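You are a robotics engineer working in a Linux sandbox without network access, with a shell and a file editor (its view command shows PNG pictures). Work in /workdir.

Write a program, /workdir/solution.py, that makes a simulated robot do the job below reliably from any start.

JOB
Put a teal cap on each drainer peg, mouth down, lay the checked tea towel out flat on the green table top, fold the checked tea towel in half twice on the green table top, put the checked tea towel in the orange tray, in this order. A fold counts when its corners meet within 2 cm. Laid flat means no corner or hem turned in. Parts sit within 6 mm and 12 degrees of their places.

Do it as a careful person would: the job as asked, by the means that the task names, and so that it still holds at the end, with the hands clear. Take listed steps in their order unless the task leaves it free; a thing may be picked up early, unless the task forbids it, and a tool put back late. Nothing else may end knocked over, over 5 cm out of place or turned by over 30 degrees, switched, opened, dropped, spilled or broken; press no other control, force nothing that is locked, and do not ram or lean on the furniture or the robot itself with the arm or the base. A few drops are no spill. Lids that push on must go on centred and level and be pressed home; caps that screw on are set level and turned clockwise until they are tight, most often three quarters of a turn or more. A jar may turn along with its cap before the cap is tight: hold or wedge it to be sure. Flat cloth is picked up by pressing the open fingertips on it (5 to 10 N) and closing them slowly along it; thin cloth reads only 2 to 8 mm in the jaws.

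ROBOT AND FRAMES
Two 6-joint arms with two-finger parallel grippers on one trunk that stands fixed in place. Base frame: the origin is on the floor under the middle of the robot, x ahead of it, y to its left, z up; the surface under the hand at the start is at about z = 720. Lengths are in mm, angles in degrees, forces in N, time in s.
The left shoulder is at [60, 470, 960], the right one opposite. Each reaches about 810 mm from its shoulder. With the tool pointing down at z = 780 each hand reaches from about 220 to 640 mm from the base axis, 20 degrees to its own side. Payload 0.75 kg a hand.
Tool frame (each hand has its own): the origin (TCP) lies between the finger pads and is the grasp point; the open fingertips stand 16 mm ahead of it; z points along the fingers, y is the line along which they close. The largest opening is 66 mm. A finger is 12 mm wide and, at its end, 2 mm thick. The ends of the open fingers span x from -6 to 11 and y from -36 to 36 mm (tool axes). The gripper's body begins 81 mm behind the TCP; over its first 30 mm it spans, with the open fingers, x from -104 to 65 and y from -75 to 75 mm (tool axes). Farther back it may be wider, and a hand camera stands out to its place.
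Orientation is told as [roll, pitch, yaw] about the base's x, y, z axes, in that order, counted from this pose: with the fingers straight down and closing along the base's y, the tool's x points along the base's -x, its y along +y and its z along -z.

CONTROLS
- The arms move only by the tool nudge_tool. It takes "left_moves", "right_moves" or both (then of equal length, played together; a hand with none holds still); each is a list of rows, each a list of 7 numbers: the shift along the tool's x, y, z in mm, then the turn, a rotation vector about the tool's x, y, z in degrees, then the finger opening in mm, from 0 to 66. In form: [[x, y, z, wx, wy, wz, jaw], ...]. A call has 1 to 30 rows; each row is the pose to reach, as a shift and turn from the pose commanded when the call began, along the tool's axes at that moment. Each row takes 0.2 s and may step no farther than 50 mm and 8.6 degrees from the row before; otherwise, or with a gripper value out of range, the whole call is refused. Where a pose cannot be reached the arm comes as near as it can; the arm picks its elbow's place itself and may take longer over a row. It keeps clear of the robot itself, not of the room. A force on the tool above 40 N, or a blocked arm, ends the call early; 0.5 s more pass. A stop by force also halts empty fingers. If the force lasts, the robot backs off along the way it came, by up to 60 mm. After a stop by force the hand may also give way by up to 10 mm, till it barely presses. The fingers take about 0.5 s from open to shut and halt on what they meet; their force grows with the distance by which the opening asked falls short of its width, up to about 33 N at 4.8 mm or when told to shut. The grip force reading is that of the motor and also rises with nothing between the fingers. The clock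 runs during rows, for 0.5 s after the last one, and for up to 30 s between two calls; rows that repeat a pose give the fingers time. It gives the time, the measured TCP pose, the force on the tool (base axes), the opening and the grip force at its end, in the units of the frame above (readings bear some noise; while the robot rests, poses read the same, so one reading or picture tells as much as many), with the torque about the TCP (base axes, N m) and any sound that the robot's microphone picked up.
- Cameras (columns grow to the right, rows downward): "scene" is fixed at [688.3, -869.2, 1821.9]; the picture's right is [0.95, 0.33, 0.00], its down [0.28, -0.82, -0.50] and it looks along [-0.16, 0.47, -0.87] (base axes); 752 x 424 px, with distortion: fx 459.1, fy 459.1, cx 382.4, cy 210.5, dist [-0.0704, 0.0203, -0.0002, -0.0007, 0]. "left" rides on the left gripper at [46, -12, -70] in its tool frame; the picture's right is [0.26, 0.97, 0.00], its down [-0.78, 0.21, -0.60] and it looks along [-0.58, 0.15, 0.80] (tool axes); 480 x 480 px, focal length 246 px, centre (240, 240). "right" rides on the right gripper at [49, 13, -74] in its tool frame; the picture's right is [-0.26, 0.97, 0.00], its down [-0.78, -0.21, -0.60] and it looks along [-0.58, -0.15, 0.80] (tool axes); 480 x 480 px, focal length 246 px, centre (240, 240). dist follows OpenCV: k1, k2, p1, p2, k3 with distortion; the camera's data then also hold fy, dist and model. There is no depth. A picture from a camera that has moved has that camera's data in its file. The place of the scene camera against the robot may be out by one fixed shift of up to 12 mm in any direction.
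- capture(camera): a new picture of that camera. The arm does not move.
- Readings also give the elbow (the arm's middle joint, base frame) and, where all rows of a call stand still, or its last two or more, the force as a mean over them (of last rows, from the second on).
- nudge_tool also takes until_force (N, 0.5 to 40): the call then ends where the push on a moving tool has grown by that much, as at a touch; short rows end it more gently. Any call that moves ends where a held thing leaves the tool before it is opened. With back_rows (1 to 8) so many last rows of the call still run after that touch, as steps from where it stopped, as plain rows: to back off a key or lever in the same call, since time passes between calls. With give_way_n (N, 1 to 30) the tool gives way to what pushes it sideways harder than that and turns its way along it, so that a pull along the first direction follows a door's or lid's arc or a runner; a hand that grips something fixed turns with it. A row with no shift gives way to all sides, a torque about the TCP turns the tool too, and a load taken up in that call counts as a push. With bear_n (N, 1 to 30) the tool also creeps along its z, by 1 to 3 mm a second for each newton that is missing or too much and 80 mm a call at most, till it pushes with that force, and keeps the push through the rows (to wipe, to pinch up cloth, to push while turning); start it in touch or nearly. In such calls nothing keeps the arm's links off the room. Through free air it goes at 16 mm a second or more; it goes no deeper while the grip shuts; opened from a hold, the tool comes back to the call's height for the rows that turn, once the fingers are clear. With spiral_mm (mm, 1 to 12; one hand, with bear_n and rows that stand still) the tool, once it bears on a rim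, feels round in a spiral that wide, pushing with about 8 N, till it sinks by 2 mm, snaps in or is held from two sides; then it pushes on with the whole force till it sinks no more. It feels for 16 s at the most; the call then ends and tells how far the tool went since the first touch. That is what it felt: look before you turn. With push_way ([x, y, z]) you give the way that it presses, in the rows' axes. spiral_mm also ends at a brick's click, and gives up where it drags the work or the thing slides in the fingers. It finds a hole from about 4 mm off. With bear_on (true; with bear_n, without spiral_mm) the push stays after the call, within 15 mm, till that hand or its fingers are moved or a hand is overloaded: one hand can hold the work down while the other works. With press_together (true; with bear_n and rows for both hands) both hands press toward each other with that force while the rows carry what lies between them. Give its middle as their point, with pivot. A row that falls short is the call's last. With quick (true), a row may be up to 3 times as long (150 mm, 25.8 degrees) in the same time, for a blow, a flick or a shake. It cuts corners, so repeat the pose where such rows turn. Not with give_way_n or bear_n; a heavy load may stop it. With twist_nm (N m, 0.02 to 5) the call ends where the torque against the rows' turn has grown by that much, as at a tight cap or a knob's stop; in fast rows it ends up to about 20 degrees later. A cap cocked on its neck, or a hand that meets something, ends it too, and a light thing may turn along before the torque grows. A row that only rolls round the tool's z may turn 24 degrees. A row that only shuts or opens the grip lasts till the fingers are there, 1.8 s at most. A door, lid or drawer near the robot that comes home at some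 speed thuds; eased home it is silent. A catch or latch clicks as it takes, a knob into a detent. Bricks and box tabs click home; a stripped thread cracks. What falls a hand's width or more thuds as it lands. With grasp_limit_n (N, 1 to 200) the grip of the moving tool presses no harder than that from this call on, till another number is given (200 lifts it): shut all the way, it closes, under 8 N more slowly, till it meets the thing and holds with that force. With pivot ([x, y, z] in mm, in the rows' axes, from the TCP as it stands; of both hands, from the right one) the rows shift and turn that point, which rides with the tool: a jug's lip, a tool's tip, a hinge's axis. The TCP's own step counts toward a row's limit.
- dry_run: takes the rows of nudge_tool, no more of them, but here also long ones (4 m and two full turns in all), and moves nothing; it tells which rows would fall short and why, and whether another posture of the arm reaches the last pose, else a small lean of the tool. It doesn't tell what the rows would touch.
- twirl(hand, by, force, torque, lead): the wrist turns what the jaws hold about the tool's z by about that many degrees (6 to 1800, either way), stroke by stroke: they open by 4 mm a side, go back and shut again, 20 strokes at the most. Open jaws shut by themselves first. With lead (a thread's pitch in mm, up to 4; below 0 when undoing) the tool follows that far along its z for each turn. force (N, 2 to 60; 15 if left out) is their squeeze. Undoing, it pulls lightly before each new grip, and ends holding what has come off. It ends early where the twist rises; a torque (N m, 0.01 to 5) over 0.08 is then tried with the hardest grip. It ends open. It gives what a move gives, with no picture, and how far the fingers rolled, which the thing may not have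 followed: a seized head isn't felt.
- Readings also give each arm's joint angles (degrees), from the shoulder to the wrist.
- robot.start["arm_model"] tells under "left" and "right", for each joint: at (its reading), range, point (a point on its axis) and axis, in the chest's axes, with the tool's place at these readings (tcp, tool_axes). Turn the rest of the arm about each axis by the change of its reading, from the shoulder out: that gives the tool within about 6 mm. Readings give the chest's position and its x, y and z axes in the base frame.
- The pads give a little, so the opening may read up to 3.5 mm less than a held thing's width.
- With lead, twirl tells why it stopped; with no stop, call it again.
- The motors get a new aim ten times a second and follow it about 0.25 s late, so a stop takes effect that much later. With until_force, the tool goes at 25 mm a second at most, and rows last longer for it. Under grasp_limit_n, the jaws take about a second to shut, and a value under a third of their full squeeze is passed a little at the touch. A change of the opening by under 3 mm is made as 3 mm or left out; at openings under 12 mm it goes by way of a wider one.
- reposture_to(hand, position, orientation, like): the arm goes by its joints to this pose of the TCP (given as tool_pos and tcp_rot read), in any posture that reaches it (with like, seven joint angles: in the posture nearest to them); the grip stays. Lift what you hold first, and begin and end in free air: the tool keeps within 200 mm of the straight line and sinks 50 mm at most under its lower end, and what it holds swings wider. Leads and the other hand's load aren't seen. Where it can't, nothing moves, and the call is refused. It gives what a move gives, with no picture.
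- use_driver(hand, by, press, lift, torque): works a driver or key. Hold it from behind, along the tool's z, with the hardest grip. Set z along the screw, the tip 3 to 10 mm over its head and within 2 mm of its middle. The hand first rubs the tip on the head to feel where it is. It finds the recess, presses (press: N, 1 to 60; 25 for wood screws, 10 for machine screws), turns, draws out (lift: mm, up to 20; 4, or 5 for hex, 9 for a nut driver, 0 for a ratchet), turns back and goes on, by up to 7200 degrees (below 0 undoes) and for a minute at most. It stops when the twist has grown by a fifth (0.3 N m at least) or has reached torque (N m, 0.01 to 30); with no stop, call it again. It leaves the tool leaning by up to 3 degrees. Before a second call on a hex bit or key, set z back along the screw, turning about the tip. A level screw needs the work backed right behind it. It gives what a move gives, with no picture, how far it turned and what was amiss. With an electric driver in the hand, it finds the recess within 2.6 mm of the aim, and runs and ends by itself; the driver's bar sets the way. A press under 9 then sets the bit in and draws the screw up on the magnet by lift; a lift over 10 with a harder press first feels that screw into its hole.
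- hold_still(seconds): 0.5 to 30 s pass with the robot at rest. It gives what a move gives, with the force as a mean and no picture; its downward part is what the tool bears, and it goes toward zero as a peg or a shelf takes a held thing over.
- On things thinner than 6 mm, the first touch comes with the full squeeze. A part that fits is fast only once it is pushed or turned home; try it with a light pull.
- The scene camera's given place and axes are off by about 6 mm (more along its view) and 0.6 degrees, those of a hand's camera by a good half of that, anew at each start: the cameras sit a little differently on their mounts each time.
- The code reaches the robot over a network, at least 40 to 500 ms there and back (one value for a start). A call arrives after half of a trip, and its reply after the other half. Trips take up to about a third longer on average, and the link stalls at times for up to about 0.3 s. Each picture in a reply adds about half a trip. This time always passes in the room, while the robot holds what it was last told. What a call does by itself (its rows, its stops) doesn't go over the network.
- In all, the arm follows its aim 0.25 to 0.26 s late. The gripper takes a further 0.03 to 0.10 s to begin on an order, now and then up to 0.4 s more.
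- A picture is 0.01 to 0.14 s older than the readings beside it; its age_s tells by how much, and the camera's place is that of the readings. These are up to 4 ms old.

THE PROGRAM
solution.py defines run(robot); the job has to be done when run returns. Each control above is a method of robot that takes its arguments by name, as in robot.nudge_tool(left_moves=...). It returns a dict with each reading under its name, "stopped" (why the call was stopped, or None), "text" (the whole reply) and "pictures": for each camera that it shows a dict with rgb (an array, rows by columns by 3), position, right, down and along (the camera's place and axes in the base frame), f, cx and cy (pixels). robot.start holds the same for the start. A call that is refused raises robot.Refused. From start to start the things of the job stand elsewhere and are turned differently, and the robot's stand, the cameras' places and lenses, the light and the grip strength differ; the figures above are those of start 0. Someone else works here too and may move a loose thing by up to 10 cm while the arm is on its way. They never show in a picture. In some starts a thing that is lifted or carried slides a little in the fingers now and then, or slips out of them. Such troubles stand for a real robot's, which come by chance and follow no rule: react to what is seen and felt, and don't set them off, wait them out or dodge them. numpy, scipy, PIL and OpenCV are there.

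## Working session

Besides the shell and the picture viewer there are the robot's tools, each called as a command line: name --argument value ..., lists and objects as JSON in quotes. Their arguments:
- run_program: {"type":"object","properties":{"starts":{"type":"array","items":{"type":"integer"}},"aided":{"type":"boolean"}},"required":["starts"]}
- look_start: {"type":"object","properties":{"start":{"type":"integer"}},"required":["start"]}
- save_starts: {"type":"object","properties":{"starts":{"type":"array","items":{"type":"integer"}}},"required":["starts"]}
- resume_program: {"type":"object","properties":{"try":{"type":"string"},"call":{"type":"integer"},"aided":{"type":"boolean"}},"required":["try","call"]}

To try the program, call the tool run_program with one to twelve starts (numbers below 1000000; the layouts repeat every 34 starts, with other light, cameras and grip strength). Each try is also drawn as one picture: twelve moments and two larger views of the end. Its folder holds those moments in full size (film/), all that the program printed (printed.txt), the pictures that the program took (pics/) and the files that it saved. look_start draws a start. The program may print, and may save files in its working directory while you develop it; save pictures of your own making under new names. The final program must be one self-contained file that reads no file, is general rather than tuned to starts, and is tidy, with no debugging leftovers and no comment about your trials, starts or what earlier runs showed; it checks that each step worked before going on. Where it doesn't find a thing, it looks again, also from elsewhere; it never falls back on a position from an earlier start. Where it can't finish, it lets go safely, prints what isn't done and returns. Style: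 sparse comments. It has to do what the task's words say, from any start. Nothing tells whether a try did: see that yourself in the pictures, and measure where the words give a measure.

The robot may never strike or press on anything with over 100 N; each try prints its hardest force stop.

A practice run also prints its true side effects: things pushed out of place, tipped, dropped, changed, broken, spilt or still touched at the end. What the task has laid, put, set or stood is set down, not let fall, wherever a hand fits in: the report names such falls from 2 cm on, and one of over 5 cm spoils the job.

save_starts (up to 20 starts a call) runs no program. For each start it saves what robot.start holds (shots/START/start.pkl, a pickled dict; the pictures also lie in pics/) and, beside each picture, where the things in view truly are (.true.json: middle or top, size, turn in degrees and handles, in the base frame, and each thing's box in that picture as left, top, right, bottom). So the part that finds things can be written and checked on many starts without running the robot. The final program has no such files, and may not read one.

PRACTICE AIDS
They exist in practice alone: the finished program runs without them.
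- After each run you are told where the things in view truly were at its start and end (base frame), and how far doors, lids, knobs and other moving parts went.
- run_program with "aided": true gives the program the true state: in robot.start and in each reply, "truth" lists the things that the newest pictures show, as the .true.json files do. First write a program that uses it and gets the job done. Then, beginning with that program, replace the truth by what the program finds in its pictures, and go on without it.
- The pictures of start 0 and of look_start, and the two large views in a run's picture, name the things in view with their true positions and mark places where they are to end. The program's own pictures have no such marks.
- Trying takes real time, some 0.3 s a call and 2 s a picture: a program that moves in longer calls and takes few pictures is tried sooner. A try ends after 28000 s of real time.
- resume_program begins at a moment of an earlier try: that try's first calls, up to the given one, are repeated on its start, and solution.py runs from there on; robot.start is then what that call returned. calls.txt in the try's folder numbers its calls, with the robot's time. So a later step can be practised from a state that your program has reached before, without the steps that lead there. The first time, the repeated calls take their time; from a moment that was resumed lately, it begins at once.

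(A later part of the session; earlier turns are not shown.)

```bash
cd /workdir && cat dev/core.py
```

```text
"""Caps onto the drainer pegs, then the tea towel: laid flat, folded twice, put in the tray."""
import itertools

import cv2
import numpy as np
from scipy.ndimage import binary_fill_holes, distance_transform_edt, map_coordinates
from scipy.optimize import least_squares, minimize
from scipy.spatial.transform import Rotation

SIDES = ('left', 'right')
UP = np.array([0., 0., 1.])
TABLE_Z = 720.
TABLE_SIZE = (580., 1180.)
BOARD_Z = 728.
BOARD_SIZE = (170., 300.)
TRAY_Z, TRAY_RIM = 724., 750.
TRAY_SIZE = (300., 230.)
TIP = np.array([3.7, 0., 16.])
DEADBAND = np.array([.27, .35, .42, .15, .1, .25])
STIFFNESS = np.array([60., 265., 227., 15., 37., 15.])


class Trouble(Exception):
    pass


# ---------------------------------------------------------------- geometry

def norm(v):
    return np.linalg.norm(v, axis=-1)


def unit(v):
    v = np.asarray(v, float)
    return v / np.maximum(norm(v), 1e-9)[..., None]


def heading(deg):
    return np.array([np.cos(np.radians(deg)), np.sin(np.radians(deg))])


def bearing(v):
    return np.degrees(np.arctan2(v[1], v[0]))


def wrap(deg, period=360):
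    return (deg + period / 2) % period - period / 2


def across(v):
    return np.stack([-v[..., 1], v[..., 0]], -1)


def at_height(xy, z):
    xy = np.asarray(xy, float)[..., :2]
    return np.concatenate([xy, np.broadcast_to(z, xy.shape[:-1])[..., None]], -1)


def turn(rotvec):
    return cv2.Rodrigues(np.radians(np.asarray(rotvec, float)))[0]


def rotvec(R):
    return Rotation.from_matrix(R).as_rotvec(degrees=True)


def frame(p=(0, 0, 0), R=np.eye(3)):
    T = np.eye(4)
    T[:3, :3], T[:3, 3] = R, p
    return T


def nudged(x):
    return frame(x[:3], turn(x[3:6]))


def apply(T, points):
    return np.asarray(points, float) @ T[:3, :3].T + T[:3, 3]


def shifted(T, by):
    return frame(T[:3, 3] + by, T[:3, :3])


def pose(p, yaw=0., lean=0., roll=0.):
    """Fingertip pose: the camera faces along yaw, and the fingers lean that way from the vertical."""
    return frame(p, turn([0, 0, yaw]) @ turn([0, -lean, 0]) @ turn([roll, 0, 0]) @ np.diag([-1., 1., -1.]))


def blend(A, B, t):
    R = turn(t * rotvec(B[:3, :3] @ A[:3, :3].T)) @ A[:3, :3]
    return frame(A[:3, 3] + t * (B[:3, 3] - A[:3, 3]), R)


def rectangle(place, size):
    u = heading(place[2])
    signs = np.array([[-1, -1], [1, -1], [1, 1], [-1, 1]])
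    return np.array(place[:2]) + (signs * size / 2) @ np.array([u, across(u)])


def depth_inside(points, corners):
    """How far points lie within a convex, counter-clockwise polygon (below 0: outside)."""
    inward = across(unit(np.roll(corners, -1, 0) - corners))
    return ((np.asarray(points)[..., None, :2] - corners) * inward).sum(-1).min(-1)


def sample(image, uv, outside=0.):
    return map_coordinates(image, [uv[..., 1], uv[..., 0]], order=1, cval=outside)


def disc(radius):
    return cv2.getStructuringElement(cv2.MORPH_ELLIPSE, (2 * radius + 1,) * 2)


def morph(mask, op, radius):
    return cv2.morphologyEx(mask.astype(np.uint8), op, disc(radius)) > 0


def blobs(mask, least):
    count, labels, stats, _ = cv2.connectedComponentsWithStats(mask.astype(np.uint8), connectivity=4)
    order = sorted(range(1, count), key=lambda i: -stats[i, 4])
    return [labels == i for i in order if stats[i, 4] >= least]


def pixels(mask):
    return np.argwhere(mask)[:, ::-1].astype(float)


# ---------------------------------------------------------------- arms

class Arm:
    """Joint model of one arm, with the offsets that lie between its readings and the truth."""
    JOINTS = [0, 1, 3, 4, 5, 6]

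    def __init__(self, side, start):
        model = start['arm_model'][side]
        chest = np.array(start['chest position'])
        self.side = side
        self.rest = np.array(model['at'])[self.JOINTS]
        self.limits = np.array(model['range'])[self.JOINTS]
        self.axes = unit(np.array(model['axis'])[self.JOINTS])
        self.points = np.array(model['point'])[self.JOINTS] + chest
        self.tool = frame(model['tcp'] + chest, Rotation.from_matrix(np.array(model['tool_axes']).T).as_matrix())
        self.shoulder = self.points[1]
        self.error = np.zeros(15)
        self.mount_error = np.zeros(6)
        self.mount = None
        self.jaw = 66.
        self.q = self.rest
        self.read(start)
        self.aim = self.q.copy()
        self.goal = self.tip()

    def chain(self, q):
        T, axes, points = np.eye(4), [], []
        for axis, point, angle in zip(self.axes, self.points, q - self.rest):
            axes.append(T[:3, :3] @ axis)
            points.append(apply(T, point))
            R = turn(axis * angle)
            T = T @ frame(point - R @ point, R)
        return T @ self.tool, np.array(axes), np.array(points)

    def true_tool(self, q, error=None):
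        error = self.error if error is None else error
        offsets = error[:6].copy()
        if error[12:].any():
            T, _, points = self.chain(q)
            outward = unit((points[4] - self.shoulder)[:2])
            offsets[[1, 2, 4]] += error[12:] * ((T[:2, 3] - points[[1, 2, 4], :2]) @ outward) / 300
        R = turn(error[9:12])
        return frame(self.shoulder - R @ self.shoulder + error[6:9], R) @ self.chain(q + offsets)[0]

    def tip(self, q=None):
        return self.true_tool(self.q if q is None else q) @ frame(TIP)

    def bulk(self):
        """Convex lumps that together cover the arm."""
        tool, points = self.true_tool(self.q), self.chain(self.q)[2]
        spine = np.r_[points[[1, 2, 4]], [apply(tool, [0, 0, -130])]]
        cube = np.array(list(itertools.product((-1, 1), repeat=3)))
        lumps = [bead + 42 * cube for a, b in zip(spine, spine[1:]) for bead in np.linspace(a, b, 5)]
        lumps.append(apply(tool, cube * [90, 78, 45] + [-20, 0, -120]))
        return lumps + [apply(tool, finger_points(FINGER_HULL, sign, self.width)) for sign in (-1, 1)]

    def solve(self, goal, q, as_read=False):
        """Joint readings, found from q on, that bring the fingertips to the goal; None if there are none."""
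        for _ in range(40):
            tool, axes, points = self.chain(q if as_read else q + self.error[:6])
            T = tool if as_read else self.tip(q)
            miss = np.r_[goal[:3, 3] - T[:3, 3], 200 * np.radians(rotvec(goal[:3, :3] @ T[:3, :3].T))]
            if norm(miss) < .05:
                inside = (q > self.limits[:, 0] + 2) & (q < self.limits[:, 1] - 2)
                return q if as_read or (inside.all() and q[2] > 10) else None
            J = np.r_[np.cross(axes, T[:3, 3] - points).T, 200 * axes.T]
            step = np.degrees(np.linalg.solve(J.T @ J + 4 * np.eye(6), J.T @ miss))
            q = q + step * min(1, 20 / np.abs(step).max())
        return None

    def overreach(self, T):
        """By how much the wrist lies too far out for the arm's length or the shoulder's stop."""
        wrist = T[:3, 3] - 216 * T[:3, 2] - self.shoulder
        return max(norm(wrist) - 572, np.hypot(max(norm(wrist[:2]) - 300, 0), min(wrist[2] - 57, 0)) - 288)

    def eased(self, T, axis=None):
        """Swings the hand about its fingertips, about the axis if one is given, as far as the reach asks."""
        if axis is None:
            axis = np.cross(unit(at_height(T[:3, 3] - self.shoulder, 0)), UP)
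        for angle, sign in itertools.product(range(42), (1, -1)):
            swung = frame(T[:3, 3], turn(axis * sign * angle) @ T[:3, :3])
            if self.overreach(swung) < 0:
                return swung
        raise Trouble('the %s hand cannot reach %s' % (self.side, T[:3, 3].round()))

    def read(self, reply):
        name = self.side + '_'
        angles = np.array(reply[name + 'joint angles'])[self.JOINTS]
        T = self.chain(angles)[0]
        T[:3, 3] = reply[name + 'tool_pos']
        fine = self.solve(T, angles, as_read=True)
        self.q = angles if fine is None or np.abs(fine - angles).max() > .3 else fine
        self.width = reply[name + 'width']
        self.force = np.array(reply.get(name + 'mean force', reply[name + 'ft_force']))

    def joint_path(self, poses):
        q, path = self.q, []
        for T in poses:
            q = self.solve(T, q)
            if q is None:
                raise Trouble('the %s hand cannot reach %s' % (self.side, T[:3, 3].round()))
            path.append(q)

    def aims(self, path):
        """Commands that lead each joint by what its friction holds it back."""
        lead, last, aims = np.clip(self.aim - self.q, -DEADBAND, DEADBAND), self.q, []
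        for q in path:
            moving = np.abs(q - last) > DEADBAND / 3
            lead = np.where(moving, np.sign(q - last) * DEADBAND, lead)
            last = np.where(moving, q, last)
            aims.append(q + lead)
        return aims

    def strain(self, q, force):
        """By how much the commands must lead the joints for the fingertips to push with that force."""
        tool, axes, points = self.chain(q)
        return np.degrees(np.cross(axes, apply(tool, TIP) - points) @ force / 1000 / STIFFNESS)

    def rows(self, aims, jaws):
        back = np.linalg.inv(self.chain(self.aim)[0])
        steps = [back @ self.chain(q)[0] for q in aims]
        return [[*map(float, T[:3, 3]), *map(float, rotvec(T[:3, :3])), float(jaw)] for T, jaw in zip(steps, jaws)]


class Hands:
    """Moves one or both hands; poses are those of the point between the fingertips."""

    def __init__(self, robot):
        self.robot = robot
        self.arms = {side: Arm(side, robot.start) for side in SIDES}

    def __getitem__(self, side):
        return self.arms[side]

    def send(self, aims, jaws=None, free=True, **options):
        jaws = {s: (jaws or {}).get(s, [self[s].jaw] * len(aims[s])) for s in aims}
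        reply = self.robot.nudge_tool(**{s + '_moves': self[s].rows(aims[s], jaws[s]) for s in aims}, **options)
        for side, arm in self.arms.items():
            before = arm.q
            arm.read(reply)
            if side in aims:
                arm.jaw = jaws[side][-1]
                arm.aim = arm.q.copy() if reply['stopped'] else aims[side][-1]
                if free:
                    lead = np.clip(arm.aim - arm.q, -2 * DEADBAND, 2 * DEADBAND)
                    arm.aim = arm.q + np.where(np.abs(arm.q - before) > .2, (lead + np.sign(lead) * DEADBAND) / 2, lead)
        return reply

    def follow(self, paths, step=30., jaws=None, settle=0.):
        """Runs the hands together through their lists of poses, easing in and out."""
        keys = {s: [self[s].tip()] + list(path) for s, path in paths.items()}
        legs = [max(max(norm(k[i + 1][:3, 3] - k[i][:3, 3]) / step,
                        norm(rotvec(k[i + 1][:3, :3] @ k[i][:3, :3].T)) / 6, 1e-3) for k in keys.values())
                for i in range(len(next(iter(keys.values()))) - 1)]
        marks = np.r_[0, np.cumsum(legs)]
        speeds = np.ones(int(np.ceil(marks[-1])) + 1)
        speeds[[0, -1]] = .5
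        places = np.interp(np.cumsum(speeds) / speeds.sum() * marks[-1], marks, np.arange(len(marks)))
        aims = {}
        for side, k in keys.items():
            poses = [blend(k[min(int(t), len(legs) - 1)], k[min(int(t) + 1, len(legs))], t - min(int(t), len(legs) - 1))
                     for t in places]
            aims[side] = self[side].aims(self[side].joint_path(poses))
        ease = int(max(norm(self[s].tip(a[0])[:3, 3] - self[s].tip(self[s].aim)[:3, 3]) for s, a in aims.items()) / 36)
        aims = {s: [*np.linspace(self[s].aim, a[0], ease + 2)[1:-1], *a] for s, a in aims.items()}
        for i in range(0, len(places) + ease, 30):
            part = {s: a[i:i + 30] for s, a in aims.items()}
            reply = self.send(part, {s: [w] * len(part[s]) for s, w in (jaws or {}).items()})
            astray = max(norm(self[s].tip()[:3, 3] - self[s].tip(part[s][-1])[:3, 3]) for s in part)
            if reply['stopped'] or astray > 45:
                raise Trouble('a move was cut short: %s' % reply['stopped'])
        for side in keys:
            self[side].goal = keys[side][-1]
        if settle:
            self.settle(list(keys), settle)

    def move(self, side, goal, step=30., jaw=None, settle=0.):
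        self.follow({side: [goal]}, step, None if jaw is None else {side: jaw}, settle)

    def settle(self, sides, within):
        for _ in range(5):
            aims = {}
            for arm in map(self.arms.get, sides):
                off = (arm.goal[:3, 3] - arm.tip()[:3, 3]) * [1, 1, .5]
                if norm(off) > within:
                    miss = arm.joint_path([shifted(arm.tip(), off)])[0] - arm.q
                    lead = np.sign(miss) * np.maximum(np.sign(miss) * (arm.aim - arm.q), .6 * DEADBAND)
                    aims[arm.side] = [np.where(np.abs(miss) > .07, arm.q + miss + lead, arm.aim)] * 2
            if not aims:
                return
            self.send(aims)

    def press(self, goals, force):
        """Lowers the fingertips onto the goals and leaves them pressing down there."""
        aims = {}
        for side, goal in goals.items():
            arm = self[side]
            way = [blend(arm.tip(), goal, t) for t in (.3, .6, .85, 1)]
            aims[side] = arm.aims(arm.joint_path(way))
            aims[side] += [aims[side][-1] + t * arm.strain(aims[side][-1], -force * UP) for t in (.4, .8, 1, 1)]
            arm.goal = goal
        return self.send(aims, free=False)

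    def drag(self, paths, forces, jaws=None):
        """Runs the hands through one pose a row, each pressing down with its force."""
        aims = {s: [q + self[s].strain(q, -forces[s] * UP) for q in self[s].aims(self[s].joint_path(path + path[-1:]))]
                for s, path in paths.items()}
        for i in range(0, len(next(iter(aims.values()))), 30):
            widths = {s: [*w, w[-1]][i:i + 30] for s, w in (jaws or {}).items()}
            if self.send({s: a[i:i + 30] for s, a in aims.items()}, widths, free=False)['stopped']:
                break

    def rise(self, sides, by):
        self.follow({s: [shifted(self[s].tip(), by * UP)] for s in sides}, 15)

    def park(self, *sides):
        self.follow({s: [pose([330, 420 if s == 'left' else -420, 900])] for s in sides}, 40, {s: 66 for s in sides})

    def set_jaws(self, widths, rows=1, free=True, **options):
        aims = {s: [self[s].aim] * (rows + 1) for s in widths}
        jaws = {s: [*np.linspace(self[s].jaw, w, rows + 1)[1:], w] for s, w in widths.items()}
        return self.send(aims, jaws, free, **options)


# ---------------------------------------------------------------- pictures

def finger_points(local, sign, width):
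    return (np.array(local, float) + [0, width / 2, 0]) * [1, sign, 1]


def finger_outline(width):
    """Points on the edges of the fingers that the hand's camera sees against the room, and their directions."""
    edges = [([8.3, 3, 16], [17.1, 19, -25], np.linspace(.08, .6, 12)),
             ([-1, 0, 16], [8.3, 0, 16], np.linspace(.2, .8, 6)),
             ([-20.5, 5, -40], [-1, 0, 16], np.linspace(.1, .95, 16))]
< truncated lines 365-426 >
        return at_height(flat, 1.) @ self.T[:3, :3].T

    def ground(self, uv, z=TABLE_Z):
        rays = self.rays(uv)
        return (self.T[:3, 3] + rays * ((z - self.T[2, 3]) / np.minimum(rays[..., 2:], -1e-3)))[..., :2]

    def sees(self, points):
        ahead = (np.asarray(points) - self.T[:3, 3]) @ self.T[:3, 2] > 10
        return ahead & (sample(self.hidden.astype(np.float32), self.project(points), 1.) < .01)

    def normals(self, points, ways, T=None):
        uv = self.project(points, T)
        return uv, across(unit(self.project(points + ways, T) - uv))

    def mask_fingers(self):
        T = self.arm.mount @ nudged(self.arm.mount_error)
        mask = np.zeros(self.hidden.shape, np.uint8)
        for sign in (-1, 1):
            uv = self.project(finger_points(FINGER_HULL, sign, self.width), T)
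            cv2.fillConvexPoly(mask, cv2.convexHull(np.clip(uv, -9000, 9000).astype(np.int32)), 1)
        mask[int(.86 * len(mask)):] = 1
        self.hidden = morph(mask, cv2.MORPH_DILATE, 2)

    def mask_arm(self, arm):
        mask = np.zeros(self.hidden.shape, np.uint8)
        for lump in arm.bulk():
            ahead = (lump - self.T[:3, 3]) @ self.T[:3, 2] > 15
            if ahead.sum() > 2:
                uv = np.clip(self.project(lump[ahead]), -9000, 9000)
                cv2.fillConvexPoly(mask, cv2.convexHull(uv.astype(np.int32)), 1)
        self.hidden = self.hidden | morph(mask, cv2.MORPH_DILATE, 2)


class Plan:
    """A level grid onto which pictures are projected."""

    def __init__(self, corners, margin, step):
        self.low, self.step = np.min(corners, 0)[:2] - margin, step
        axes = map(np.arange, self.low, np.max(corners, 0)[:2] + margin, (step, step))
        self.points = np.stack(np.meshgrid(*axes), -1)

    def of(self, view, image, z):
        points = at_height(self.points, z)
        uv = view.project(points).astype(np.float32)
        return cv2.remap(image.astype(np.float32), uv, None, cv2.INTER_LINEAR), view.sees(points)

    def at(self, image, xy):
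        return sample(image, (xy - self.low) / self.step)

    def vote(self, views, verdict, z):
        """The verdict (1, -1, or 0 for none) on each point, led by the view that shows it sharpest."""
        votes = 0.
        for view in views:
            value, seen = self.of(view, verdict(view), z)
            rays = at_height(self.points, z) - view.T[:3, 3]
            votes = votes + seen * value * (view.f[0] * rays[..., 2] / norm(rays) ** 2) ** 6
        return np.sign(votes) * (np.abs(votes) > 1e-6)

    def fit(self, verdicts, size):
        """Centre and angle of the rectangle of that size whose verdicts add up to most."""
        verdicts = verdicts.astype(np.float32)
        middle, steps = np.median(self.points[verdicts > 0], 0), np.arange(-420, 420, 3.)

        def best_at(angle):
            u = heading(angle)
            grid = middle + steps[None, :, None] * u + steps[:, None, None] * across(u)
            sums = cv2.boxFilter(self.at(verdicts, grid), -1, tuple(int(s / 6) * 2 + 1 for s in size), normalize=False)
            return sums.max(), *grid.reshape(-1, 2)[sums.argmax()], angle

        rough = max(map(best_at, range(-90, 90, 4)))[3]
        return np.array(max(map(best_at, rough + np.arange(-3, 3.1, .5)))[1:])


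def steepest(image, uv, normals, reach):
    """Where the image rises most along each normal, and by how much."""
    steps = np.arange(-reach - .75, reach + .76, .25)
    values = sample(image, uv[:, None] + steps[:, None] * normals[:, None], np.nan)
    rise = np.nan_to_num(values[:, 6:] - values[:, :-6], nan=-1e3)
    best = rise.argmax(1)
    inner = (best > 0) & (best < rise.shape[1] - 1) & np.isfinite(values).all(1)
    return uv + steps[best + 3][:, None] * normals, np.where(inner, rise.max(1), 0.)


# ---------------------------------------------------------------- calibration

class Rig:
    """Finds the table, the draining board and the true poses of arms and cameras from the edges they show."""
    ARM_SPREAD = [.7, .7, .7, 3, 2, 3, 4, 4, 4, .4, .4, .4, .3, .3, .3]
    MOUNT_SPREAD = [5, 5, 5, .35, .35, .35]
    SCENE_SPREAD = [10, 10, 14, .6, .6, .6, 1.]

    def __init__(self, robot, hands):
        self.robot, self.hands = robot, hands
        self.table, self.board, self.tray = np.zeros((3, 3))
        self.scene_error = np.zeros(7)
        self.views, self.finger_edges = [], {}

    def look(self, name):
        picture = self.robot.capture(camera=name)['pictures'][name]
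        arm = self.hands.arms.get(name)
        view = View(name, picture, arm)
        if arm:
            view.mount = np.linalg.inv(arm.chain(view.q)[0]) @ view.given
            if arm.mount is None:
                arm.mount = view.mount
        self.place(view)
        for other in self.hands.arms.values():
            if other is not arm and self.finger_edges:
                view.mask_arm(other)
        return view

    def place(self, view):
        view.T, view.f = self.camera(view, self.packed())
        if view.arm:
            view.mask_fingers()

    def packed(self):
        arms = [np.r_[self.hands[s].error, self.hands[s].mount_error] for s in SIDES]
        return np.r_[arms[0], arms[1], self.scene_error, self.table, self.board]

    def unpack(self, x):
        for side, part in zip(SIDES, (x[:21], x[21:42])):
            self.hands[side].error, self.hands[side].mount_error = part[:15], part[15:]
        self.scene_error, self.table, self.board = x[42:49], x[49:52], x[52:55]

    def camera(self, view, x):
        if not view.arm:
            return view.given @ nudged(x[42:48]), view.given_f * (1 + x[48] / 100)
        part = x[21 * SIDES.index(view.name):]
        return view.arm.true_tool(view.q, part[:15]) @ view.mount @ nudged(part[15:21]), view.given_f

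    @staticmethod
    def lines(x):
        """Ends of the table's and the board's edges; seen from above, the green lies on their left."""
        table = at_height(rectangle(x[49:52], TABLE_SIZE), TABLE_Z)
        board = at_height(rectangle(x[52:55], BOARD_SIZE)[::-1], BOARD_Z)
        return np.r_[table, board], np.r_[np.roll(table, -1, 0), np.roll(board, -1, 0)]

    def outline(self):
        return rectangle(self.table, TABLE_SIZE)

    def guess_table(self, view):
        felt = blobs(morph(view.green, cv2.MORPH_OPEN, 2), 400)
        if not felt:
            return False
        low, high = np.percentile(view.ground(pixels(np.any(felt, 0))), [.1, 99.9], axis=0)
        self.table = np.array([high[0] - TABLE_SIZE[0] / 2, (low[1] + high[1]) / 2, 0.])
        return abs(high[1] - low[1] - TABLE_SIZE[1]) < 90

    def guess_board(self, view):
        wood = pixels((view.wood | view.teal) & ~view.hidden)
        wood = wood[depth_inside(view.ground(wood), self.outline()) > 20].astype(int)
        mask = np.zeros(view.wood.shape, bool)
        mask[wood[:, 1], wood[:, 0]] = True
        for blob in blobs(morph(mask, cv2.MORPH_OPEN, 3), 800):
            centre, size, angle = cv2.minAreaRect(view.ground(pixels(blob), BOARD_Z).astype(np.float32))
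            if np.abs(np.sort(size) - BOARD_SIZE).max() < 45:
                self.board = np.r_[centre, wrap(angle + (0 if size[0] < size[1] else 90), 180)]
                return True
        return False

    def survey(self):
        hands = self.hands
        table = board = False
        for right in ([330, -400, 1020], [300, -560, 1000], [420, -250, 1020], [230, -330, 1050]):
            hands.follow({'left': [pose([330, 260, 980], 0, -15)], 'right': [pose(right, 0, -20)]}, 40)
            scene, above = self.look('scene'), self.look('right')
            table = table or self.guess_table(scene)
            board = table and (self.guess_board(scene) or self.guess_board(above))
            if board:
                break
        else:
            raise Trouble('the table and the draining board are not in sight')
        self.views = [scene, above, self.look('left')]
        t, b = at_height(self.table, TABLE_Z), at_height(self.board, TABLE_Z)
        for left, right in ((pose(t + [-150, 400, 150], 50), pose(b + [20, -20, 150], 60)),
                            (pose(t + [-20, 300, 120], -35, 25), pose(b + [-30, 0, 90], 0)),
                            (pose(t + [-160, 220, 140], -75, 5), pose(b + [30, 0, 150], -60)),
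                            (pose(t + [-110, 400, 170], -150, -10), pose(b + [50, 230, 130], 55, 25)),
                            (pose(t + [-140, 440, 110], -20, 0), pose(b + [130, 120, 180], 150, -10))):
            hands.follow({'left': [left], 'right': [right]}, 40)
            self.views += [self.look(side) for side in SIDES]
        self.calibrate()
        self.locate_tray(self.views)

    def locate_tray(self, views):
        plan = Plan(self.outline(), 0, 2.)
        orange = plan.vote(views, lambda view: view.orange * 1. - view.green, TRAY_RIM)
        orange[depth_inside(plan.points, self.outline()) < 20] = 0
        if (orange > 0).sum() * plan.step ** 2 < .3 * np.prod(TRAY_SIZE):
            raise Trouble('the tray is not in sight')
        self.tray = plan.fit(orange, TRAY_SIZE)

    def fit_fingers(self, side):
        views = [v for v in self.views if v.name == side]
        arm, view = self.hands[side], views[0]
        light = np.sqrt(np.mean([np.minimum(v.bright, 140) for v in views], 0))
        points, ways = finger_outline(view.width)
        _, normals = view.normals(points, ways, arm.mount)
        shifts = np.array(list(itertools.product(np.arange(-15, 15.1, 1.5), repeat=3)))
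        uv = view.project(points - (shifts @ arm.mount[:3, :3].T)[:, None], arm.mount)
        score = np.clip(sample(light, uv + 2.5 * normals) - sample(light, uv - 2.5 * normals), -2, 2).mean(1)
        arm.mount_error = np.r_[shifts[score.argmax()], 0, 0, 0]
        uv, normals = view.normals(points, ways, arm.mount @ nudged(arm.mount_error))
        self.finger_edges[side] = view, points, steepest(light ** 2, uv, normals, 4)[0], normals

    def match_roughly(self, view, gate):
        """Pairs the wooden rims of the green with the nearest edge of the model that faces the same way."""
        soft = cv2.GaussianBlur(view.green.astype(np.float32), (0, 0), 2)
        uv = pixels(view.green & ~morph(view.green, cv2.MORPH_ERODE, 1) & ~view.hidden)[::3]
        outward = -unit(np.stack([sample(cv2.Sobel(soft, -1, *d), uv) for d in ((1, 0), (0, 1))], -1))
        wood, green = view.wood.astype(np.float32), view.green.astype(np.float32)
        keep = np.max([sample(wood, uv + d * outward) for d in (2, 3, 5)], 0) > .5
        keep &= sample(green, uv - 5 * outward) > .5
        uv, outward = uv[keep], outward[keep]
        line, share, points, ways = self.edge_samples(view, 4)
        if not len(uv) or not len(line):
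            return line[:0], share[:0], uv[:0], uv[:0]
        model, normals = view.normals(points, ways)
        gaps = norm(uv[:, None] - model) + 1e4 * (outward @ normals.T < .9)
        nearest, keep = gaps.argmin(1), gaps.min(1) < gate
        nearest = nearest[keep]
        return line[nearest], share[nearest], uv[keep], normals[nearest]

    def edge_samples(self, view, spacing):
        starts, ends = self.lines(self.packed())
        counts = (norm(ends - starts) / spacing).astype(int)
        line = np.repeat(np.arange(8), counts)
        share = np.concatenate([np.linspace(.01, .99, n) for n in counts])
        points = starts[line] + share[:, None] * (ends - starts)[line]
        keep = (points - view.T[:3, 3]) @ view.T[:3, 2] > 30
        keep &= np.abs(view.project(points) - view.centre).max(1) < 1.3 * view.centre.max()
        return line[keep], share[keep], points[keep], unit(ends - starts)[line[keep]]

    def match_finely(self, view, reach):
        line, share, points, ways = self.edge_samples(view, 3)
        uv, normals = view.normals(points, ways)
        apart = np.diff(np.floor(np.cumsum(np.r_[0, norm(np.diff(uv, axis=0))]) / 6), prepend=-1) > 0
        found, rise = steepest(view.smooth[..., 0], uv, normals, reach)
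        wood, green = view.wood.astype(np.float32), view.green.astype(np.float32)
        keep = apart & (rise > 4) & view.sees(points)
        keep &= np.max([sample(wood, found + d * normals) for d in (1.5, 2.5)], 0) > .5
        keep &= np.max([sample(green, found - d * normals) for d in (4, 8, 12)], 0) > .5
        return line[keep], share[keep], found[keep], normals[keep]

    def edge_misses(self, view, match, x):
        line, share, uv, normals = match
        starts, ends = self.lines(x)
        points = starts[line] + share[:, None] * (ends - starts)[line]
        return ((view.project(points, *self.camera(view, x)) - uv) * normals).sum(1)

    def adjust(self, matches, tolerance, rounds=2):
        spread = np.r_[(self.ARM_SPREAD + self.MOUNT_SPREAD) * 2, self.SCENE_SPREAD, 1e4, 1e4, 1., 1e4, 1e4, 1e3]
        x = self.packed()

        def finger_misses(side, x):
            view, points, uv, normals = self.finger_edges[side]
            T = view.arm.mount @ nudged(x[21 * SIDES.index(side) + 15:])
            return 2 * ((view.project(points, T) - uv) * normals).sum(1)

        terms = [(lambda x, v=v, m=m: self.edge_misses(v, m, x), v.name, tolerance, .4 / max(tolerance, 1))
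                 for v, m in zip(self.views, matches) if len(m[0])]
        terms += [(lambda x, s=s: finger_misses(s, x), s, 2., 1.) for s in self.finger_edges]
        columns = {'left': range(21), 'right': range(21, 42), 'scene': range(42, 49)}
        for _ in range(rounds):
            H, g = np.diag(spread ** -2.), x / spread ** 2
            for misses, name, scale, weight in terms:
                r = misses(x)
                J = np.zeros((len(r), len(x)))
                for i in [*columns[name], *range(49, 55)]:
                    J[:, i] = (misses(x + .01 * np.eye(len(x))[i]) - r) / .01
                w = weight ** 2 / (1 + (r / scale) ** 2)
                H, g = H + J.T @ (w[:, None] * J), g + J.T @ (w * r)
            x = x - np.linalg.solve(H, g)
        self.unpack(x)
        for view in self.views:
            self.place(view)

    def calibrate(self):
        """Fits everything to the views gathered so far; gives the usual miss of their edges in pixels."""
        for side in SIDES:
            if side not in self.finger_edges and any(v.name == side for v in self.views):
                self.fit_fingers(side)
        for view in self.views:
            self.place(view)
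        for gate in (55, 40, 25, 12):
            self.adjust([self.match_roughly(v, gate) for v in self.views], gate / 4)
        for reach in (5, 3):
            matches = [self.match_finely(v, reach) for v in self.views]
            self.adjust(matches, 1.)
        for arm in self.hands.arms.values():
            arm.goal = arm.tip()
        return [np.median(np.abs(self.edge_misses(v, m, self.packed()))) if len(m[0]) > 10 else np.inf
                for v, m in zip(self.views, matches)]
```

```bash
cd /workdir && cat dev/cloth.py
```

```text
# ---------------------------------------------------------------- towel

TOWEL = np.array([463., 316.])
STRIP = TOWEL * [1, .5]
CLOTH_Z = 722.
NEAREST = 278.


class Cloth:
    """The towel's footprint on the table."""

    def __init__(self, views, rig, z=CLOTH_Z):
        self.plan = plan = Plan(rig.outline(), 10, 1.5)
        verdicts = plan.vote(views, lambda v: np.where(v.pale, 1., -1. * (v.green | v.wood | v.orange)), z)
        checks = plan.vote(views, lambda v: v.blue * 2. - 1, z) > 0
        self.known = (verdicts != 0) & (depth_inside(plan.points, rig.outline()) > 0)
        self.known &= depth_inside(plan.points, rectangle(rig.board, BOARD_SIZE)) < -4
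        pale = morph(self.known & (verdicts > 0), cv2.MORPH_OPEN, 1)
        patches = [blob for blob in blobs(pale, 200) if checks[blob].mean() > .03]
        self.mask = np.zeros_like(pale)
        if patches:
            gaps = distance_transform_edt(~patches[0]) * plan.step
            self.mask = binary_fill_holes(np.any([blob for blob in patches if gaps[blob].min() < 90], 0))
        self.bare = self.known & (verdicts < 0) & ~self.mask
        self.points = plan.points[self.mask]
        self.area = len(self.points) * plan.step ** 2

    def fit(self, size):
        return self.plan.fit(self.mask * 1. - self.bare, size)

    def change(self, earlier):
        lost = self.bare & morph(earlier.mask, cv2.MORPH_ERODE, 5)
        return lost.sum() * self.plan.step ** 2

    def corners(self, angle):
        """The outermost points along the diagonals, in the order of rectangle(); NaN where one is not in plain view."""
        found = []
        for diagonal in rectangle(np.array([0, 0, angle]), (2, 2)):
            reach = self.points @ unit(diagonal)
            corner = self.points[reach > reach.max() - 1.5].mean(0)
            around = norm(self.plan.points - corner) < 9
            found.append(corner if self.known[around].mean() > .85 else [np.nan] * 2)
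        return np.array(found)


class Towel:
    def __init__(self, hands, rig):
        self.hands, self.rig = hands, rig
        self.near = rig.outline()[:, 0].min()
        self.beside = rectangle(rig.board, BOARD_SIZE)[:, 1].max()
        self.middle = None

    def glance(self, z=CLOTH_Z):
        return Cloth([self.rig.look(name) for name in ('scene', *SIDES)], self.rig, z)

    def inspect(self, enough=lambda cloth: True):
        """Looks at the towel with both hands, from more places until the footprint is good enough."""
        views = []
        if self.middle is None:
            cloth = Cloth([self.rig.look('scene')], self.rig)
            self.middle = cloth.points.mean(0) if cloth.area else self.rig.table[:2] + [-100, 350]
        for back, apart, z, yaw in ((60, 140, 900, 0), (0, 210, 930, 40), (110, 170, 1000, -30)):
            x, y = np.clip(self.middle[0] - back, 320, 480), np.clip(self.middle[1], -40, 400)
            spots = {'left': [x, y + apart, z], 'right': [x, min(y - apart, -60), z]}
            self.hands.follow({s: [self.hands[s].eased(pose(spots[s], yaw * k, -10))] for s, k in zip(SIDES, (-1, 1))},
                              40, {s: 66 for s in SIDES})
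            views += [self.rig.look(name) for name in ('scene', *SIDES)]
            cloth = Cloth(views, self.rig)
            if cloth.area > 5000:
                self.middle = cloth.points.mean(0)
                if enough(cloth):
                    return cloth
        if cloth.area < 5000:
            raise Trouble('the towel is not in sight')
        return cloth

    def approach(self, cloth, goals, opening):
        """Brings the hands just over their goals; backs off if the towel no longer lies as it did."""
        self.hands.follow({s: [shifted(T, 80 * UP), shifted(T, 28 * UP)] for s, T in goals.items()},
                          jaws={s: opening for s in goals})
        if self.glance().change(cloth) < 1200:
            self.hands.follow({s: [shifted(T, 10 * UP)] for s, T in goals.items()}, 8, settle=1.5 if opening else 4)
            return True
        self.hands.rise(goals, 70)
        return False

    def glide(self, cloth, paths):
        """Slides the towel under the closed fingertips."""
        starts = {s: path[0] for s, path in paths.items()}
        if self.approach(cloth, starts, 0):
            self.hands.press(starts, 4)
            self.hands.drag(paths, dict.fromkeys(paths, 4))
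            self.hands.rise(paths, 70)

    def swivel(self, cloth, place, goal, spot, early=0.):
        """Turns and shifts the towel to the goal with two fingertips that draw it taut between them."""
        t = np.linspace(0, 1, 30)[:, None]
        angles = place[2] + t[:, 0] * (goal[2] - place[2])
        u, centres = heading(angles).T, place[:2] + t * (1 + early * (1 - t)) * (goal[:2] - place[:2])
        paths = {}
        for side, k in zip(SIDES, (1, -1)):
            spots = itertools.product(np.arange(spot[0], 20, -5), spot[1] * np.array([1, 1.12, 1.25, .8]))
            tracks = [centres + k * (1 + .02 * t) * (a * u + b * across(u))
                      for a, b in sorted(spots, key=lambda other: norm(np.subtract(other, spot)))]
            tracks = [p for p in tracks if p[:, 0].min() > NEAREST and norm(p - self.hands[side].shoulder[:2]).max() < 692]
            if not tracks:
                raise Trouble('the towel is out of reach')
            paths[side] = [self.hands[side].eased(pose(at_height(p, CLOTH_Z), angle - angles.mean()))
                           for p, angle in zip(tracks[0], angles)]
        self.glide(cloth, paths)
        self.middle = goal[:2]

    def smooth(self, cloth, corners, i, slack):
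        """Draws the side from corner i to the next one out to its length."""
        way = unit(corners[(i + 1) % 4] - corners[i])
        ends = [(corners[i], -way), (corners[(i + 1) % 4], way)]
        if i % 2:
            jobs = dict(zip(SIDES, sorted(ends, key=lambda end: -end[0][1])))
        else:
            jobs = {'left' if i else 'right': max(ends, key=lambda end: end[0][0])}
        paths = {}
        for side, (corner, outward) in jobs.items():
            spots = corner + 25 * across(way) + np.linspace(-30, slack / len(jobs) - 24, 8)[:, None] * outward
            paths[side] = [self.hands[side].eased(pose(at_height(p, CLOTH_Z))) for p in spots]
        self.glide(cloth, paths)

    def lay_flat(self):
        goal = np.array([self.near + 200, self.beside + 325, 90])
        for _ in range(8):
            cloth = self.inspect()
            place = cloth.fit(TOWEL)
            place[2] = wrap(place[2] - 50, 180) + 50
            if place[2] < 15 and (place[:2] - 135 * heading(place[2]) - 100 * heading(place[2] + 90))[0] < NEAREST:
                self.swivel(cloth, place, goal + [15, 25, place[2] - 50], (170, 115), .5)
                continue
            if abs(place[2] - 90) > 15 or norm(place[:2] - goal[:2]) > 40:
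                self.swivel(cloth, place, goal, (170, 100 if place[2] < 90 else -100), .8)
                continue
            cloth, corners = self.outline(TOWEL, cloth)
            slack = np.tile(TOWEL[::-1], 2) - norm(np.roll(corners, -1, 0) - corners)
            if slack.max() < 20:
                return
            self.smooth(cloth, corners, slack.argmax(), slack.max())
        raise Trouble('the towel does not come to lie flat')

    def grip(self, side, spot, yaw, lean=0., z=CLOTH_Z):
        T = pose(at_height(spot, z), yaw, lean)
        return self.hands[side].eased(T, T[:3, 1])

    def pinch(self, grips, force):
        for _ in range(3):
            self.hands.press(grips, force)
            rows = int(max(self.hands[s].width for s in grips) / 5) + 1
            if not self.hands.set_jaws({s: 0 for s in grips}, rows, free=False, grasp_limit_n=200)['stopped']:
                break
            for side in grips:
                self.hands[side].jaw = min(self.hands[side].width, 66)
        for side in grips:
            self.hands[side].jaw = 0
        return self.holding(grips)

    def holding(self, sides):
        return all(self.hands[s].width > 1 for s in sides)

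    def unpinch(self, grips, opening):
        """Spreads the gathered cloth again and lifts the hands off it."""
        self.hands.press(grips, 4)
        self.hands.set_jaws({s: opening for s in grips}, 8, free=False)
        self.hands.rise(grips, 70)

    def lift(self, grips, height):
        self.hands.follow({s: [self.hands[s].eased(shifted(T, h * UP)) for h in np.linspace(40, height, 4)]
                           for s, T in grips.items()}, 15)

    def drape(self, holds, end, way, slope, opening, floor=TABLE_Z):
        """Lowers the hanging cloth while moving along the way, so that it trails and lies down with its fold at the end."""
        def at(side, back, height, tilt):
            offset, yaw, lean = holds[side]
            R = turn(at_height(across(way), 0) * tilt) @ pose([0, 0, 0], yaw, lean)[:3, :3]
            return self.hands[side].eased(frame(at_height(end + offset - back * way, floor + height), R))

        tilt = slope[-1][2]
        self.hands.follow({s: [at(s, *slope[0])] for s in holds}, 20)
        self.hands.follow({s: [at(s, *spot) for spot in slope[1:]] for s in holds}, 15)
        jaws = [*np.linspace(0, opening, 9)[1:], opening]
        paths = {s: [at(s, -w / 2, 14 + w / 2 * np.sin(np.radians(tilt)), tilt) for w in jaws] for s in holds}
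        self.hands.send({s: self.hands[s].aims(self.hands[s].joint_path(p)) for s, p in paths.items()},
                        {s: jaws for s in holds})
        self.hands.follow({s: [at(s, -opening / 2 - 10, 80, tilt / 2)] for s in holds}, 15)
        self.middle = end - way * slope[0][0] * .4

    def outline(self, size, cloth=None):
        """The footprint and its corners: near right, far right, far left, near left."""
        def plain(cloth):
            return np.isfinite(cloth.corners(wrap(cloth.fit(size)[2], 90))).all()

        if cloth is None or not plain(cloth):
            cloth = self.inspect(plain)
        place = cloth.fit(size)
        angle = wrap(place[2], 90)
        fitted = rectangle([*place[:2], angle], size if abs(place[2]) < 45 else size[::-1])
        corners = cloth.corners(angle)
        return cloth, np.where(np.isfinite(corners), corners, fitted)

    def fold_lengthwise(self):
        """Pinches both ends of the long middle line, lifts, and lays the two hanging halves down together."""
        for _ in range(4):
            cloth, corners = self.outline(TOWEL)
            v = unit((corners[2:] - corners[:2]).mean(0))
            centre = corners.mean(0)
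            half = (corners[2:] - corners[:2]).mean(0) @ v / 2 - 22
            grips = {s: self.grip(s, centre + k * half * v, bearing(v) - 90 - 90 * k) for s, k in zip(SIDES, (1, -1))}
            if not self.approach(cloth, grips, 44):
                continue
            if not self.pinch(grips, 7):
                self.unpinch(grips, 44)
                continue
            self.lift(grips, 190)
            holds = {s: (np.array([0, k * (half + V['stretch'])]), -90 * k, 0) for s, k in zip(SIDES, (1, -1))}
            self.drape(holds, np.array([328., self.beside + 325]), heading(180),
                       [(275, 185, 0), (260, 162, 0), (150, 115, 5), (85, 80, 15), (20, 35, 25), (0, 14, 25)], 44)
            return
        raise Trouble('the towel cannot be pinched')
```

```bash
cd /workdir && cat dev/variants.txt; cat show.sh; ./show.sh 032 "hover\|floor\|clamp\|pinch\|  f \|inspect flat\|inspect strip" | cut -c1-220 | head -150
```

```text
{1:dict(), 2:dict(push=32,e=36,g=48), 3:dict(pin=0), 6:dict(pin=100,push=18,e=32), 8:dict(n0=22,g=56), 10:dict(pin=0,push=34,e=32),
 11:dict(pin=145,push=28,e=40,g=50), 15:dict(b=22,push=26), 4:dict(k=-1,n0=22,g=56,next=[dict(push=34,pin=145), dict(b=22)]), 5:dict(k=-1,n0=22,g=58,pin=0,push=32,next=[dict(pin=140), dict(b=22)]), 7:dict(k=-1,n0=22,g=58,pin=140,push=30,next=[dict(pin=0), dict(b=22)]), 9:dict(n0=5,b=8,push=16,pin=110,e=32,g=40)}
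#!/bin/bash
# show.sh RUN [grep -v pattern] : logs
cd /workdir; date; for d in runs/$1_start*; do echo == $d; sed 's/\.0\b//g; s/, /,/g; s/File "solution.py",//g; s/ the commanded pose.*//; s/the readings are from.*//' $d/log.txt | grep -v "locate_tray\|take_stock (\[\],0" | grep -v "${2:-zzzz}" | awk '!(/inspect/ && prev==$0) {print} {prev=$0}' | sed 's/.*Trouble: /TROUBLE /; s/nudge_tool ..stopped in //' | awk '{k=$0; sub(/^[0-9]+ /,"",k)} k!=p {print} {p=k}' | cut -c1-200; done
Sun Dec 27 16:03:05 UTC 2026
== runs/032_start1
VARIANT {}
  TRY {'n0': 7,'b': 12,'push': 22,'pin': 120,'e': 34,'g': 44} near [1,0] bend [6,-154] [14,-1]
    hump [[1,2,5,6,0]] pushed 19 moved [4,-2] mouth [61,0]
    one [[-1,-3],[16,-6]] tip [46,-18] z [ 1. 22.] 1.9
    lifted [ 1. 46.]
  TRY {'n0': 7,'b': 12,'push': 32,'pin': 130,'e': 36,'g': 50} near [1,0] bend [3,-146] [15,3]
    hump [[1,5,5,10,0]] pushed 30 moved [8,-3] mouth [73,0]
    one [[-7,-4],[18,-12]] tip [52,-21] z [ 2. 25.] 1.6
    lifted [ 1. 52.]
  TRY {'n0': 25,'b': 12,'push': 32,'pin': 130,'e': 36,'g': 60} near [1,2] bend [0,-157] [22,-1]
    hump [[1,4,5,10,0]] pushed 26 moved [5,-1] mouth [87,0]
    one [[0,0],[14,-4]] tip [64,-16] z [ 8. 15.] 2.5
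    up [[226,-21,2],[-218,17,47],[-224,27,33],[216,-23,1]] [2.5,0]
    far [nan nan] err [nan nan] guess err [-12,-57] end [nan nan] pair [[68,27,2],[-53,-48,157],[-71,-4,166],[57,26,1]]
    pre [[0,0],[-35,-30],[-65,7],[-11,-2]] [2,64,94,1]
    down [[0,0],[-41,-22],[-66,2],[-11,-2]] [2,36,65,1] [[1,0,1,3,2.5],[0,1,0,6,0]]
END 483 at [463,191,26] [[30,2,-24],[-13,-15,10],[-35,11,39],[19,1,-25]] open 0.25 top 65 max 91
== runs/032_start10
   !! 49 row 8 (right hand): the held thing left the tool;
VARIANT {'pin': 0,'push': 34,'e': 32}
  TRY {'n0': 7,'b': 12,'push': 34,'pin': 0,'e': 32,'g': 44} near [0,1] bend [7,-152] [13,1]
    hump [[2,3,4,12,0]] pushed 29 moved [6,-3] mouth [70,0]
    one [[-13,-6],[14,-11]] tip [49,-18] z [ 1. 22.] 1.6
    lifted [ 1. 45.]
  TRY {'n0': 7,'b': 12,'push': 32,'pin': 130,'e': 36,'g': 50} near [nan nan] bend [nan nan] [23,-3]
    hump [[1,3,4,9,0]] pushed 27 moved [4,-3] mouth [71,0]
    one [[-10,-6],[19,-12]] tip [52,-18] z [ 5. 22.] 1.6
    up [[230,-7,2],[-210,2,65],[-238,14,1],[219,-10,1]] [1.6,0]
    far [nan nan] err [nan nan] guess err [-57,-29] end [nan nan] pair [[111,25,1],[-57,-27,153],[-199,20,-84],[146,-17,1]]
    pre [[1,0],[-36,-39],[-322,-61],[37,-40]] [1,60,-20,1]
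    down [[0,0],[-25,-33],[-320,-62],[37,-40]] [1,30,-12,1] [[1,0,1,5,1.1],[1,0,0,5,0]]
END 326.2 at [470,74,5] [[78,30,-4],[52,-2,25],[-244,-18,-17],[113,-12,-4]] open 0.37 top 35 max 357
== runs/032_start11
VARIANT {'pin': 145,'push': 28,'e': 40,'g': 50}
  TRY {'n0': 7,'b': 12,'push': 28,'pin': 145,'e': 40,'g': 50} near [3,1] bend [4,-152] [13,1]
    hump [[2,3,4,8,0]] pushed 24 moved [4,-3] mouth [72,0]
    one [[-10,-5],[13,-10]] tip [52,-16] z [ 1. 21.] 1.1
    lifted [ 1. 48.]
  TRY {'n0': 7,'b': 12,'push': 32,'pin': 130,'e': 36,'g': 50} near [3,2] bend [-4,-159] [15,-2]
    hump [[3,0,4,6,0]] pushed 25 moved [1,-1] mouth [71,0]
    one [[-5,-5],[14,-16]] tip [52,-18] z [ 1. 25.] 1.1
    lifted [ 1. 53.]
  TRY {'n0': 25,'b': 12,'push': 32,'pin': 130,'e': 36,'g': 60} near [2,2] bend [nan nan] [13,-3]
    hump [[1,4,5,8,0]] pushed 27 moved [3,-2] mouth [89,0]
    one [[0,-2],[13,-5]] tip [66,-17] z [1. 9.] 1.8
    lifted [ 1. 24.]
TROUBLE no scoop
== runs/032_start15
VARIANT {'b': 22,'push': 26}
  TRY {'n0': 7,'b': 22,'push': 26,'pin': 120,'e': 34,'g': 44} near [0,1] bend [12,-156] [13,0]
    hump [[3,1,3,12,0]] pushed 22 moved [3,-2] mouth [66,0]
    one [[-6,-5],[24,-7]] tip [47,-17] z [ 1. 23.] 1.9
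    lifted [ 1. 48.]
  TRY {'n0': 7,'b': 22,'push': 32,'pin': 130,'e': 36,'g': 50} near [0,2] bend [5,-156] [18,1]
    hump [[2,2,3,8,0]] pushed 28 moved [4,-3] mouth [73,0]
    one [[-1,-5],[20,-10]] tip [54,-19] z [ 1. 23.] 1.6
    lifted [ 1. 47.]
  TRY {'n0': 25,'b': 22,'push': 32,'pin': 130,'e': 36,'g': 60} near [0,1] bend [4,-160] [18,-2]
    hump [[1,1,4,10,0]] pushed 28 moved [4,-2] mouth [90,0]
    one [[2,-4],[21,-7]] tip [60,-17] z [ 1. 11.] 1.6
    lifted [ 1. 37.]
TROUBLE no scoop
== runs/032_start2
VARIANT {'push': 32,'e': 36,'g': 48}
  TRY {'n0': 7,'b': 12,'push': 32,'pin': 120,'e': 36,'g': 48} near [3,1] bend [2,-155] [15,-1]
    hump [[1,5,6,9,0]] pushed 26 moved [8,-3] mouth [69,0]
    one [[4,0],[19,-9]] tip [55,-21] z [ 1. 28.] 1.8
    lifted [ 1. 52.]
  TRY {'n0': 7,'b': 12,'push': 32,'pin': 130,'e': 36,'g': 50} near [4,2] bend [-2,-157] [14,0]
    hump [[0,5,6,9,0]] pushed 24 moved [8,-4] mouth [67,0]
    one [[0,2],[18,-5]] tip [53,-21] z [ 1. 22.] 1.8
    lifted [ 1. 45.]
  TRY {'n0': 25,'b': 12,'push': 32,'pin': 130,'e': 36,'g': 60} near [3,2] bend [-2,-159] [16,-2]
    hump [[0,3,7,9,0]] pushed 21 moved [4,-1] mouth [82,0]
    one [[-4,-4],[24,-3]] tip [64,-19] z [ 1. 15.] 2
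    lifted [ 1. 37.]
TROUBLE no scoop
== runs/032_start3
VARIANT {'pin': 0}
  TRY {'n0': 7,'b': 12,'push': 22,'pin': 0,'e': 34,'g': 44} near [0,0] bend [6,-156] [13,-1]
    hump [[2,3,5,10,0]] pushed 15 moved [4,-3] mouth [57,0]
    one [[4,-1],[25,-5]] tip [49,-18] z [ 1. 24.] 1.6
    lifted [ 1. 51.]
  TRY {'n0': 7,'b': 12,'push': 32,'pin': 130,'e': 36,'g': 50} near [0,-1] bend [-4,-157] [12,-2]
    hump [[2,3,5,11,0]] pushed 25 moved [4,-3] mouth [70,0]
    one [[3,1],[14,-2]] tip [52,-18] z [ 1. 17.] 1.9
    lifted [ 1. 39.]
  TRY {'n0': 25,'b': 12,'push': 32,'pin': 130,'e': 36,'g': 60} near [-1,-1] bend [-5,-153] [10,0]
    hump [[1,3,5,10,0]] pushed 27 moved [0,-4] mouth [88,0]
    one [[-2,-1],[7,-3]] tip [63,-17] z [ 2. 15.] 2.2
    lifted [17. 25.]
    up [[227,-15,2],[-215,15,39],[-228,16,33],[216,-15,1]] [2.2,2.2]
   !! 227 nudge_tool ["right hand out of reach,approached as far as the arm can: row 6 (row 6: the arm would meet the robot's body; short by 10 mm and 1 degrees)"]
TROUBLE a move was cut short: None
== runs/032_start4
VARIANT {'k': -1,'n0': 22,'g': 56,'next': [{'push': 34,'pin': 145},{'b': 22}]}
  TRY {'n0': 22,'b': 12,'push': 22,'pin': 120,'e': 34,'g': 56} near [3,-2] bend [18,-156] [13,1]
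    hump [[4,-2,6,10,0]] pushed 19 moved [2,-2] mouth [79,0]
    one [[4,1],[2,-2]] tip [68,-19] z [6. 1.] 1.9
    lifted [23.  1.]
  TRY {'n0': 22,'b': 12,'push': 34,'pin': 145,'e': 34,'g': 56} near [6,1] bend [-3,-152] [7,7]
    hump [[3,-3,5,10,0]] pushed 31 moved [1,-3] mouth [90,0]
    one [[-6,-3],[-4,2]] tip [63,-17] z [1. 1.] 1.8
    lifted [1. 6.]
  TRY {'n0': 22,'b': 22,'push': 34,'pin': 145,'e': 34,'g': 56} near [5,5] bend [-1,-152] [3,7]
    hump [[3,-4,6,14,0]] pushed 29 moved [3,-4] mouth [88,0]
    one [[-4,-6],[-5,1]] tip [60,-20] z [1. 2.] 1.7
    lifted [ 1. 13.]
TROUBLE no scoop
== runs/032_start5
52 smooth (3,30)
VARIANT {'k': -1,'n0': 22,'g': 58,'pin': 0,'push': 32,'next': [{'pin': 140},{'b': 22}]}
  TRY {'n0': 22,'b': 12,'push': 32,'pin': 0,'e': 34,'g': 58} near [2,1] bend [21,-160] [14,0]
    hump [[3,-4,5,10,0]] pushed 27 moved [1,-4] mouth [86,0]
    one [[5,4],[4,-2]] tip [67,-18] z [8. 1.] 2.2
    lifted [25.  1.]
  TRY {'n0': 22,'b': 12,'push': 32,'pin': 140,'e': 34,'g': 58} near [0,8] bend [3,-155] [1,8]
    hump [[2,-3,5,10,0]] pushed 27 moved [2,-3] mouth [85,0]
    one [[1,-8],[2,4]] tip [63,-17] z [1. 4.] 2.1
    lifted [ 1. 19.]
  TRY {'n0': 22,'b': 22,'push': 32,'pin': 140,'e': 34,'g': 58} near [4,19] bend [2,-160] [4,19]
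    hump [[4,-4,6,11,0]] pushed 24 moved [3,-3] mouth [84,0]
    one [[-1,-18],[2,6]] tip [62,-18] z [1. 4.] 2.1
    lifted [ 1. 20.]
TROUBLE no scoop
== runs/032_start6
46 smooth (1,34)
59 smooth (3,27)
VARIANT {'pin': 100,'push': 18,'e': 32}
  TRY {'n0': 7,'b': 12,'push': 18,'pin': 100,'e': 32,'g': 44} near [2,1] bend [2,-151] [13,3]
    hump [[1,2,3,10,0]] pushed 14 moved [6,-2] mouth [54,0]
    one [[0,0],[20,-3]] tip [51,-20] z [ 1. 26.] 2
    lifted [ 1. 50.]
  TRY {'n0': 7,'b': 12,'push': 32,'pin': 130,'e': 36,'g': 50} near [2,0] bend [-1,-146] [15,3]
    hump [[3,3,4,9,0]] pushed 26 moved [3,-3] mouth [72,0]
    one [[-9,-3],[15,-11]] tip [51,-17] z [ 1. 23.] 1.2
    lifted [ 1. 47.]
  TRY {'n0': 25,'b': 12,'push': 32,'pin': 130,'e': 36,'g': 60} near [1,0] bend [nan nan] [20,0]
    hump [[1,1,5,9,0]] pushed 27 moved [2,-3] mouth [88,0]
    one [[0,-3],[24,-7]] tip [63,-18] z [ 1. 14.] 1.6
    lifted [ 1. 43.]
TROUBLE no scoop
== runs/032_start7
VARIANT {'k': -1,'n0': 22,'g': 58,'pin': 140,'push': 30,'next': [{'pin': 0},{'b': 22}]}
  TRY {'n0': 22,'b': 12,'push': 30,'pin': 140,'e': 34,'g': 58} near [-1,-2] bend [18,-157] [12,0]
    hump [[2,-3,4,10,0]] pushed 26 moved [4,-3] mouth [84,0]
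    one [[5,0],[16,1]] tip [64,-17] z [1. 1.] 0
    lifted [1. 1.]
```

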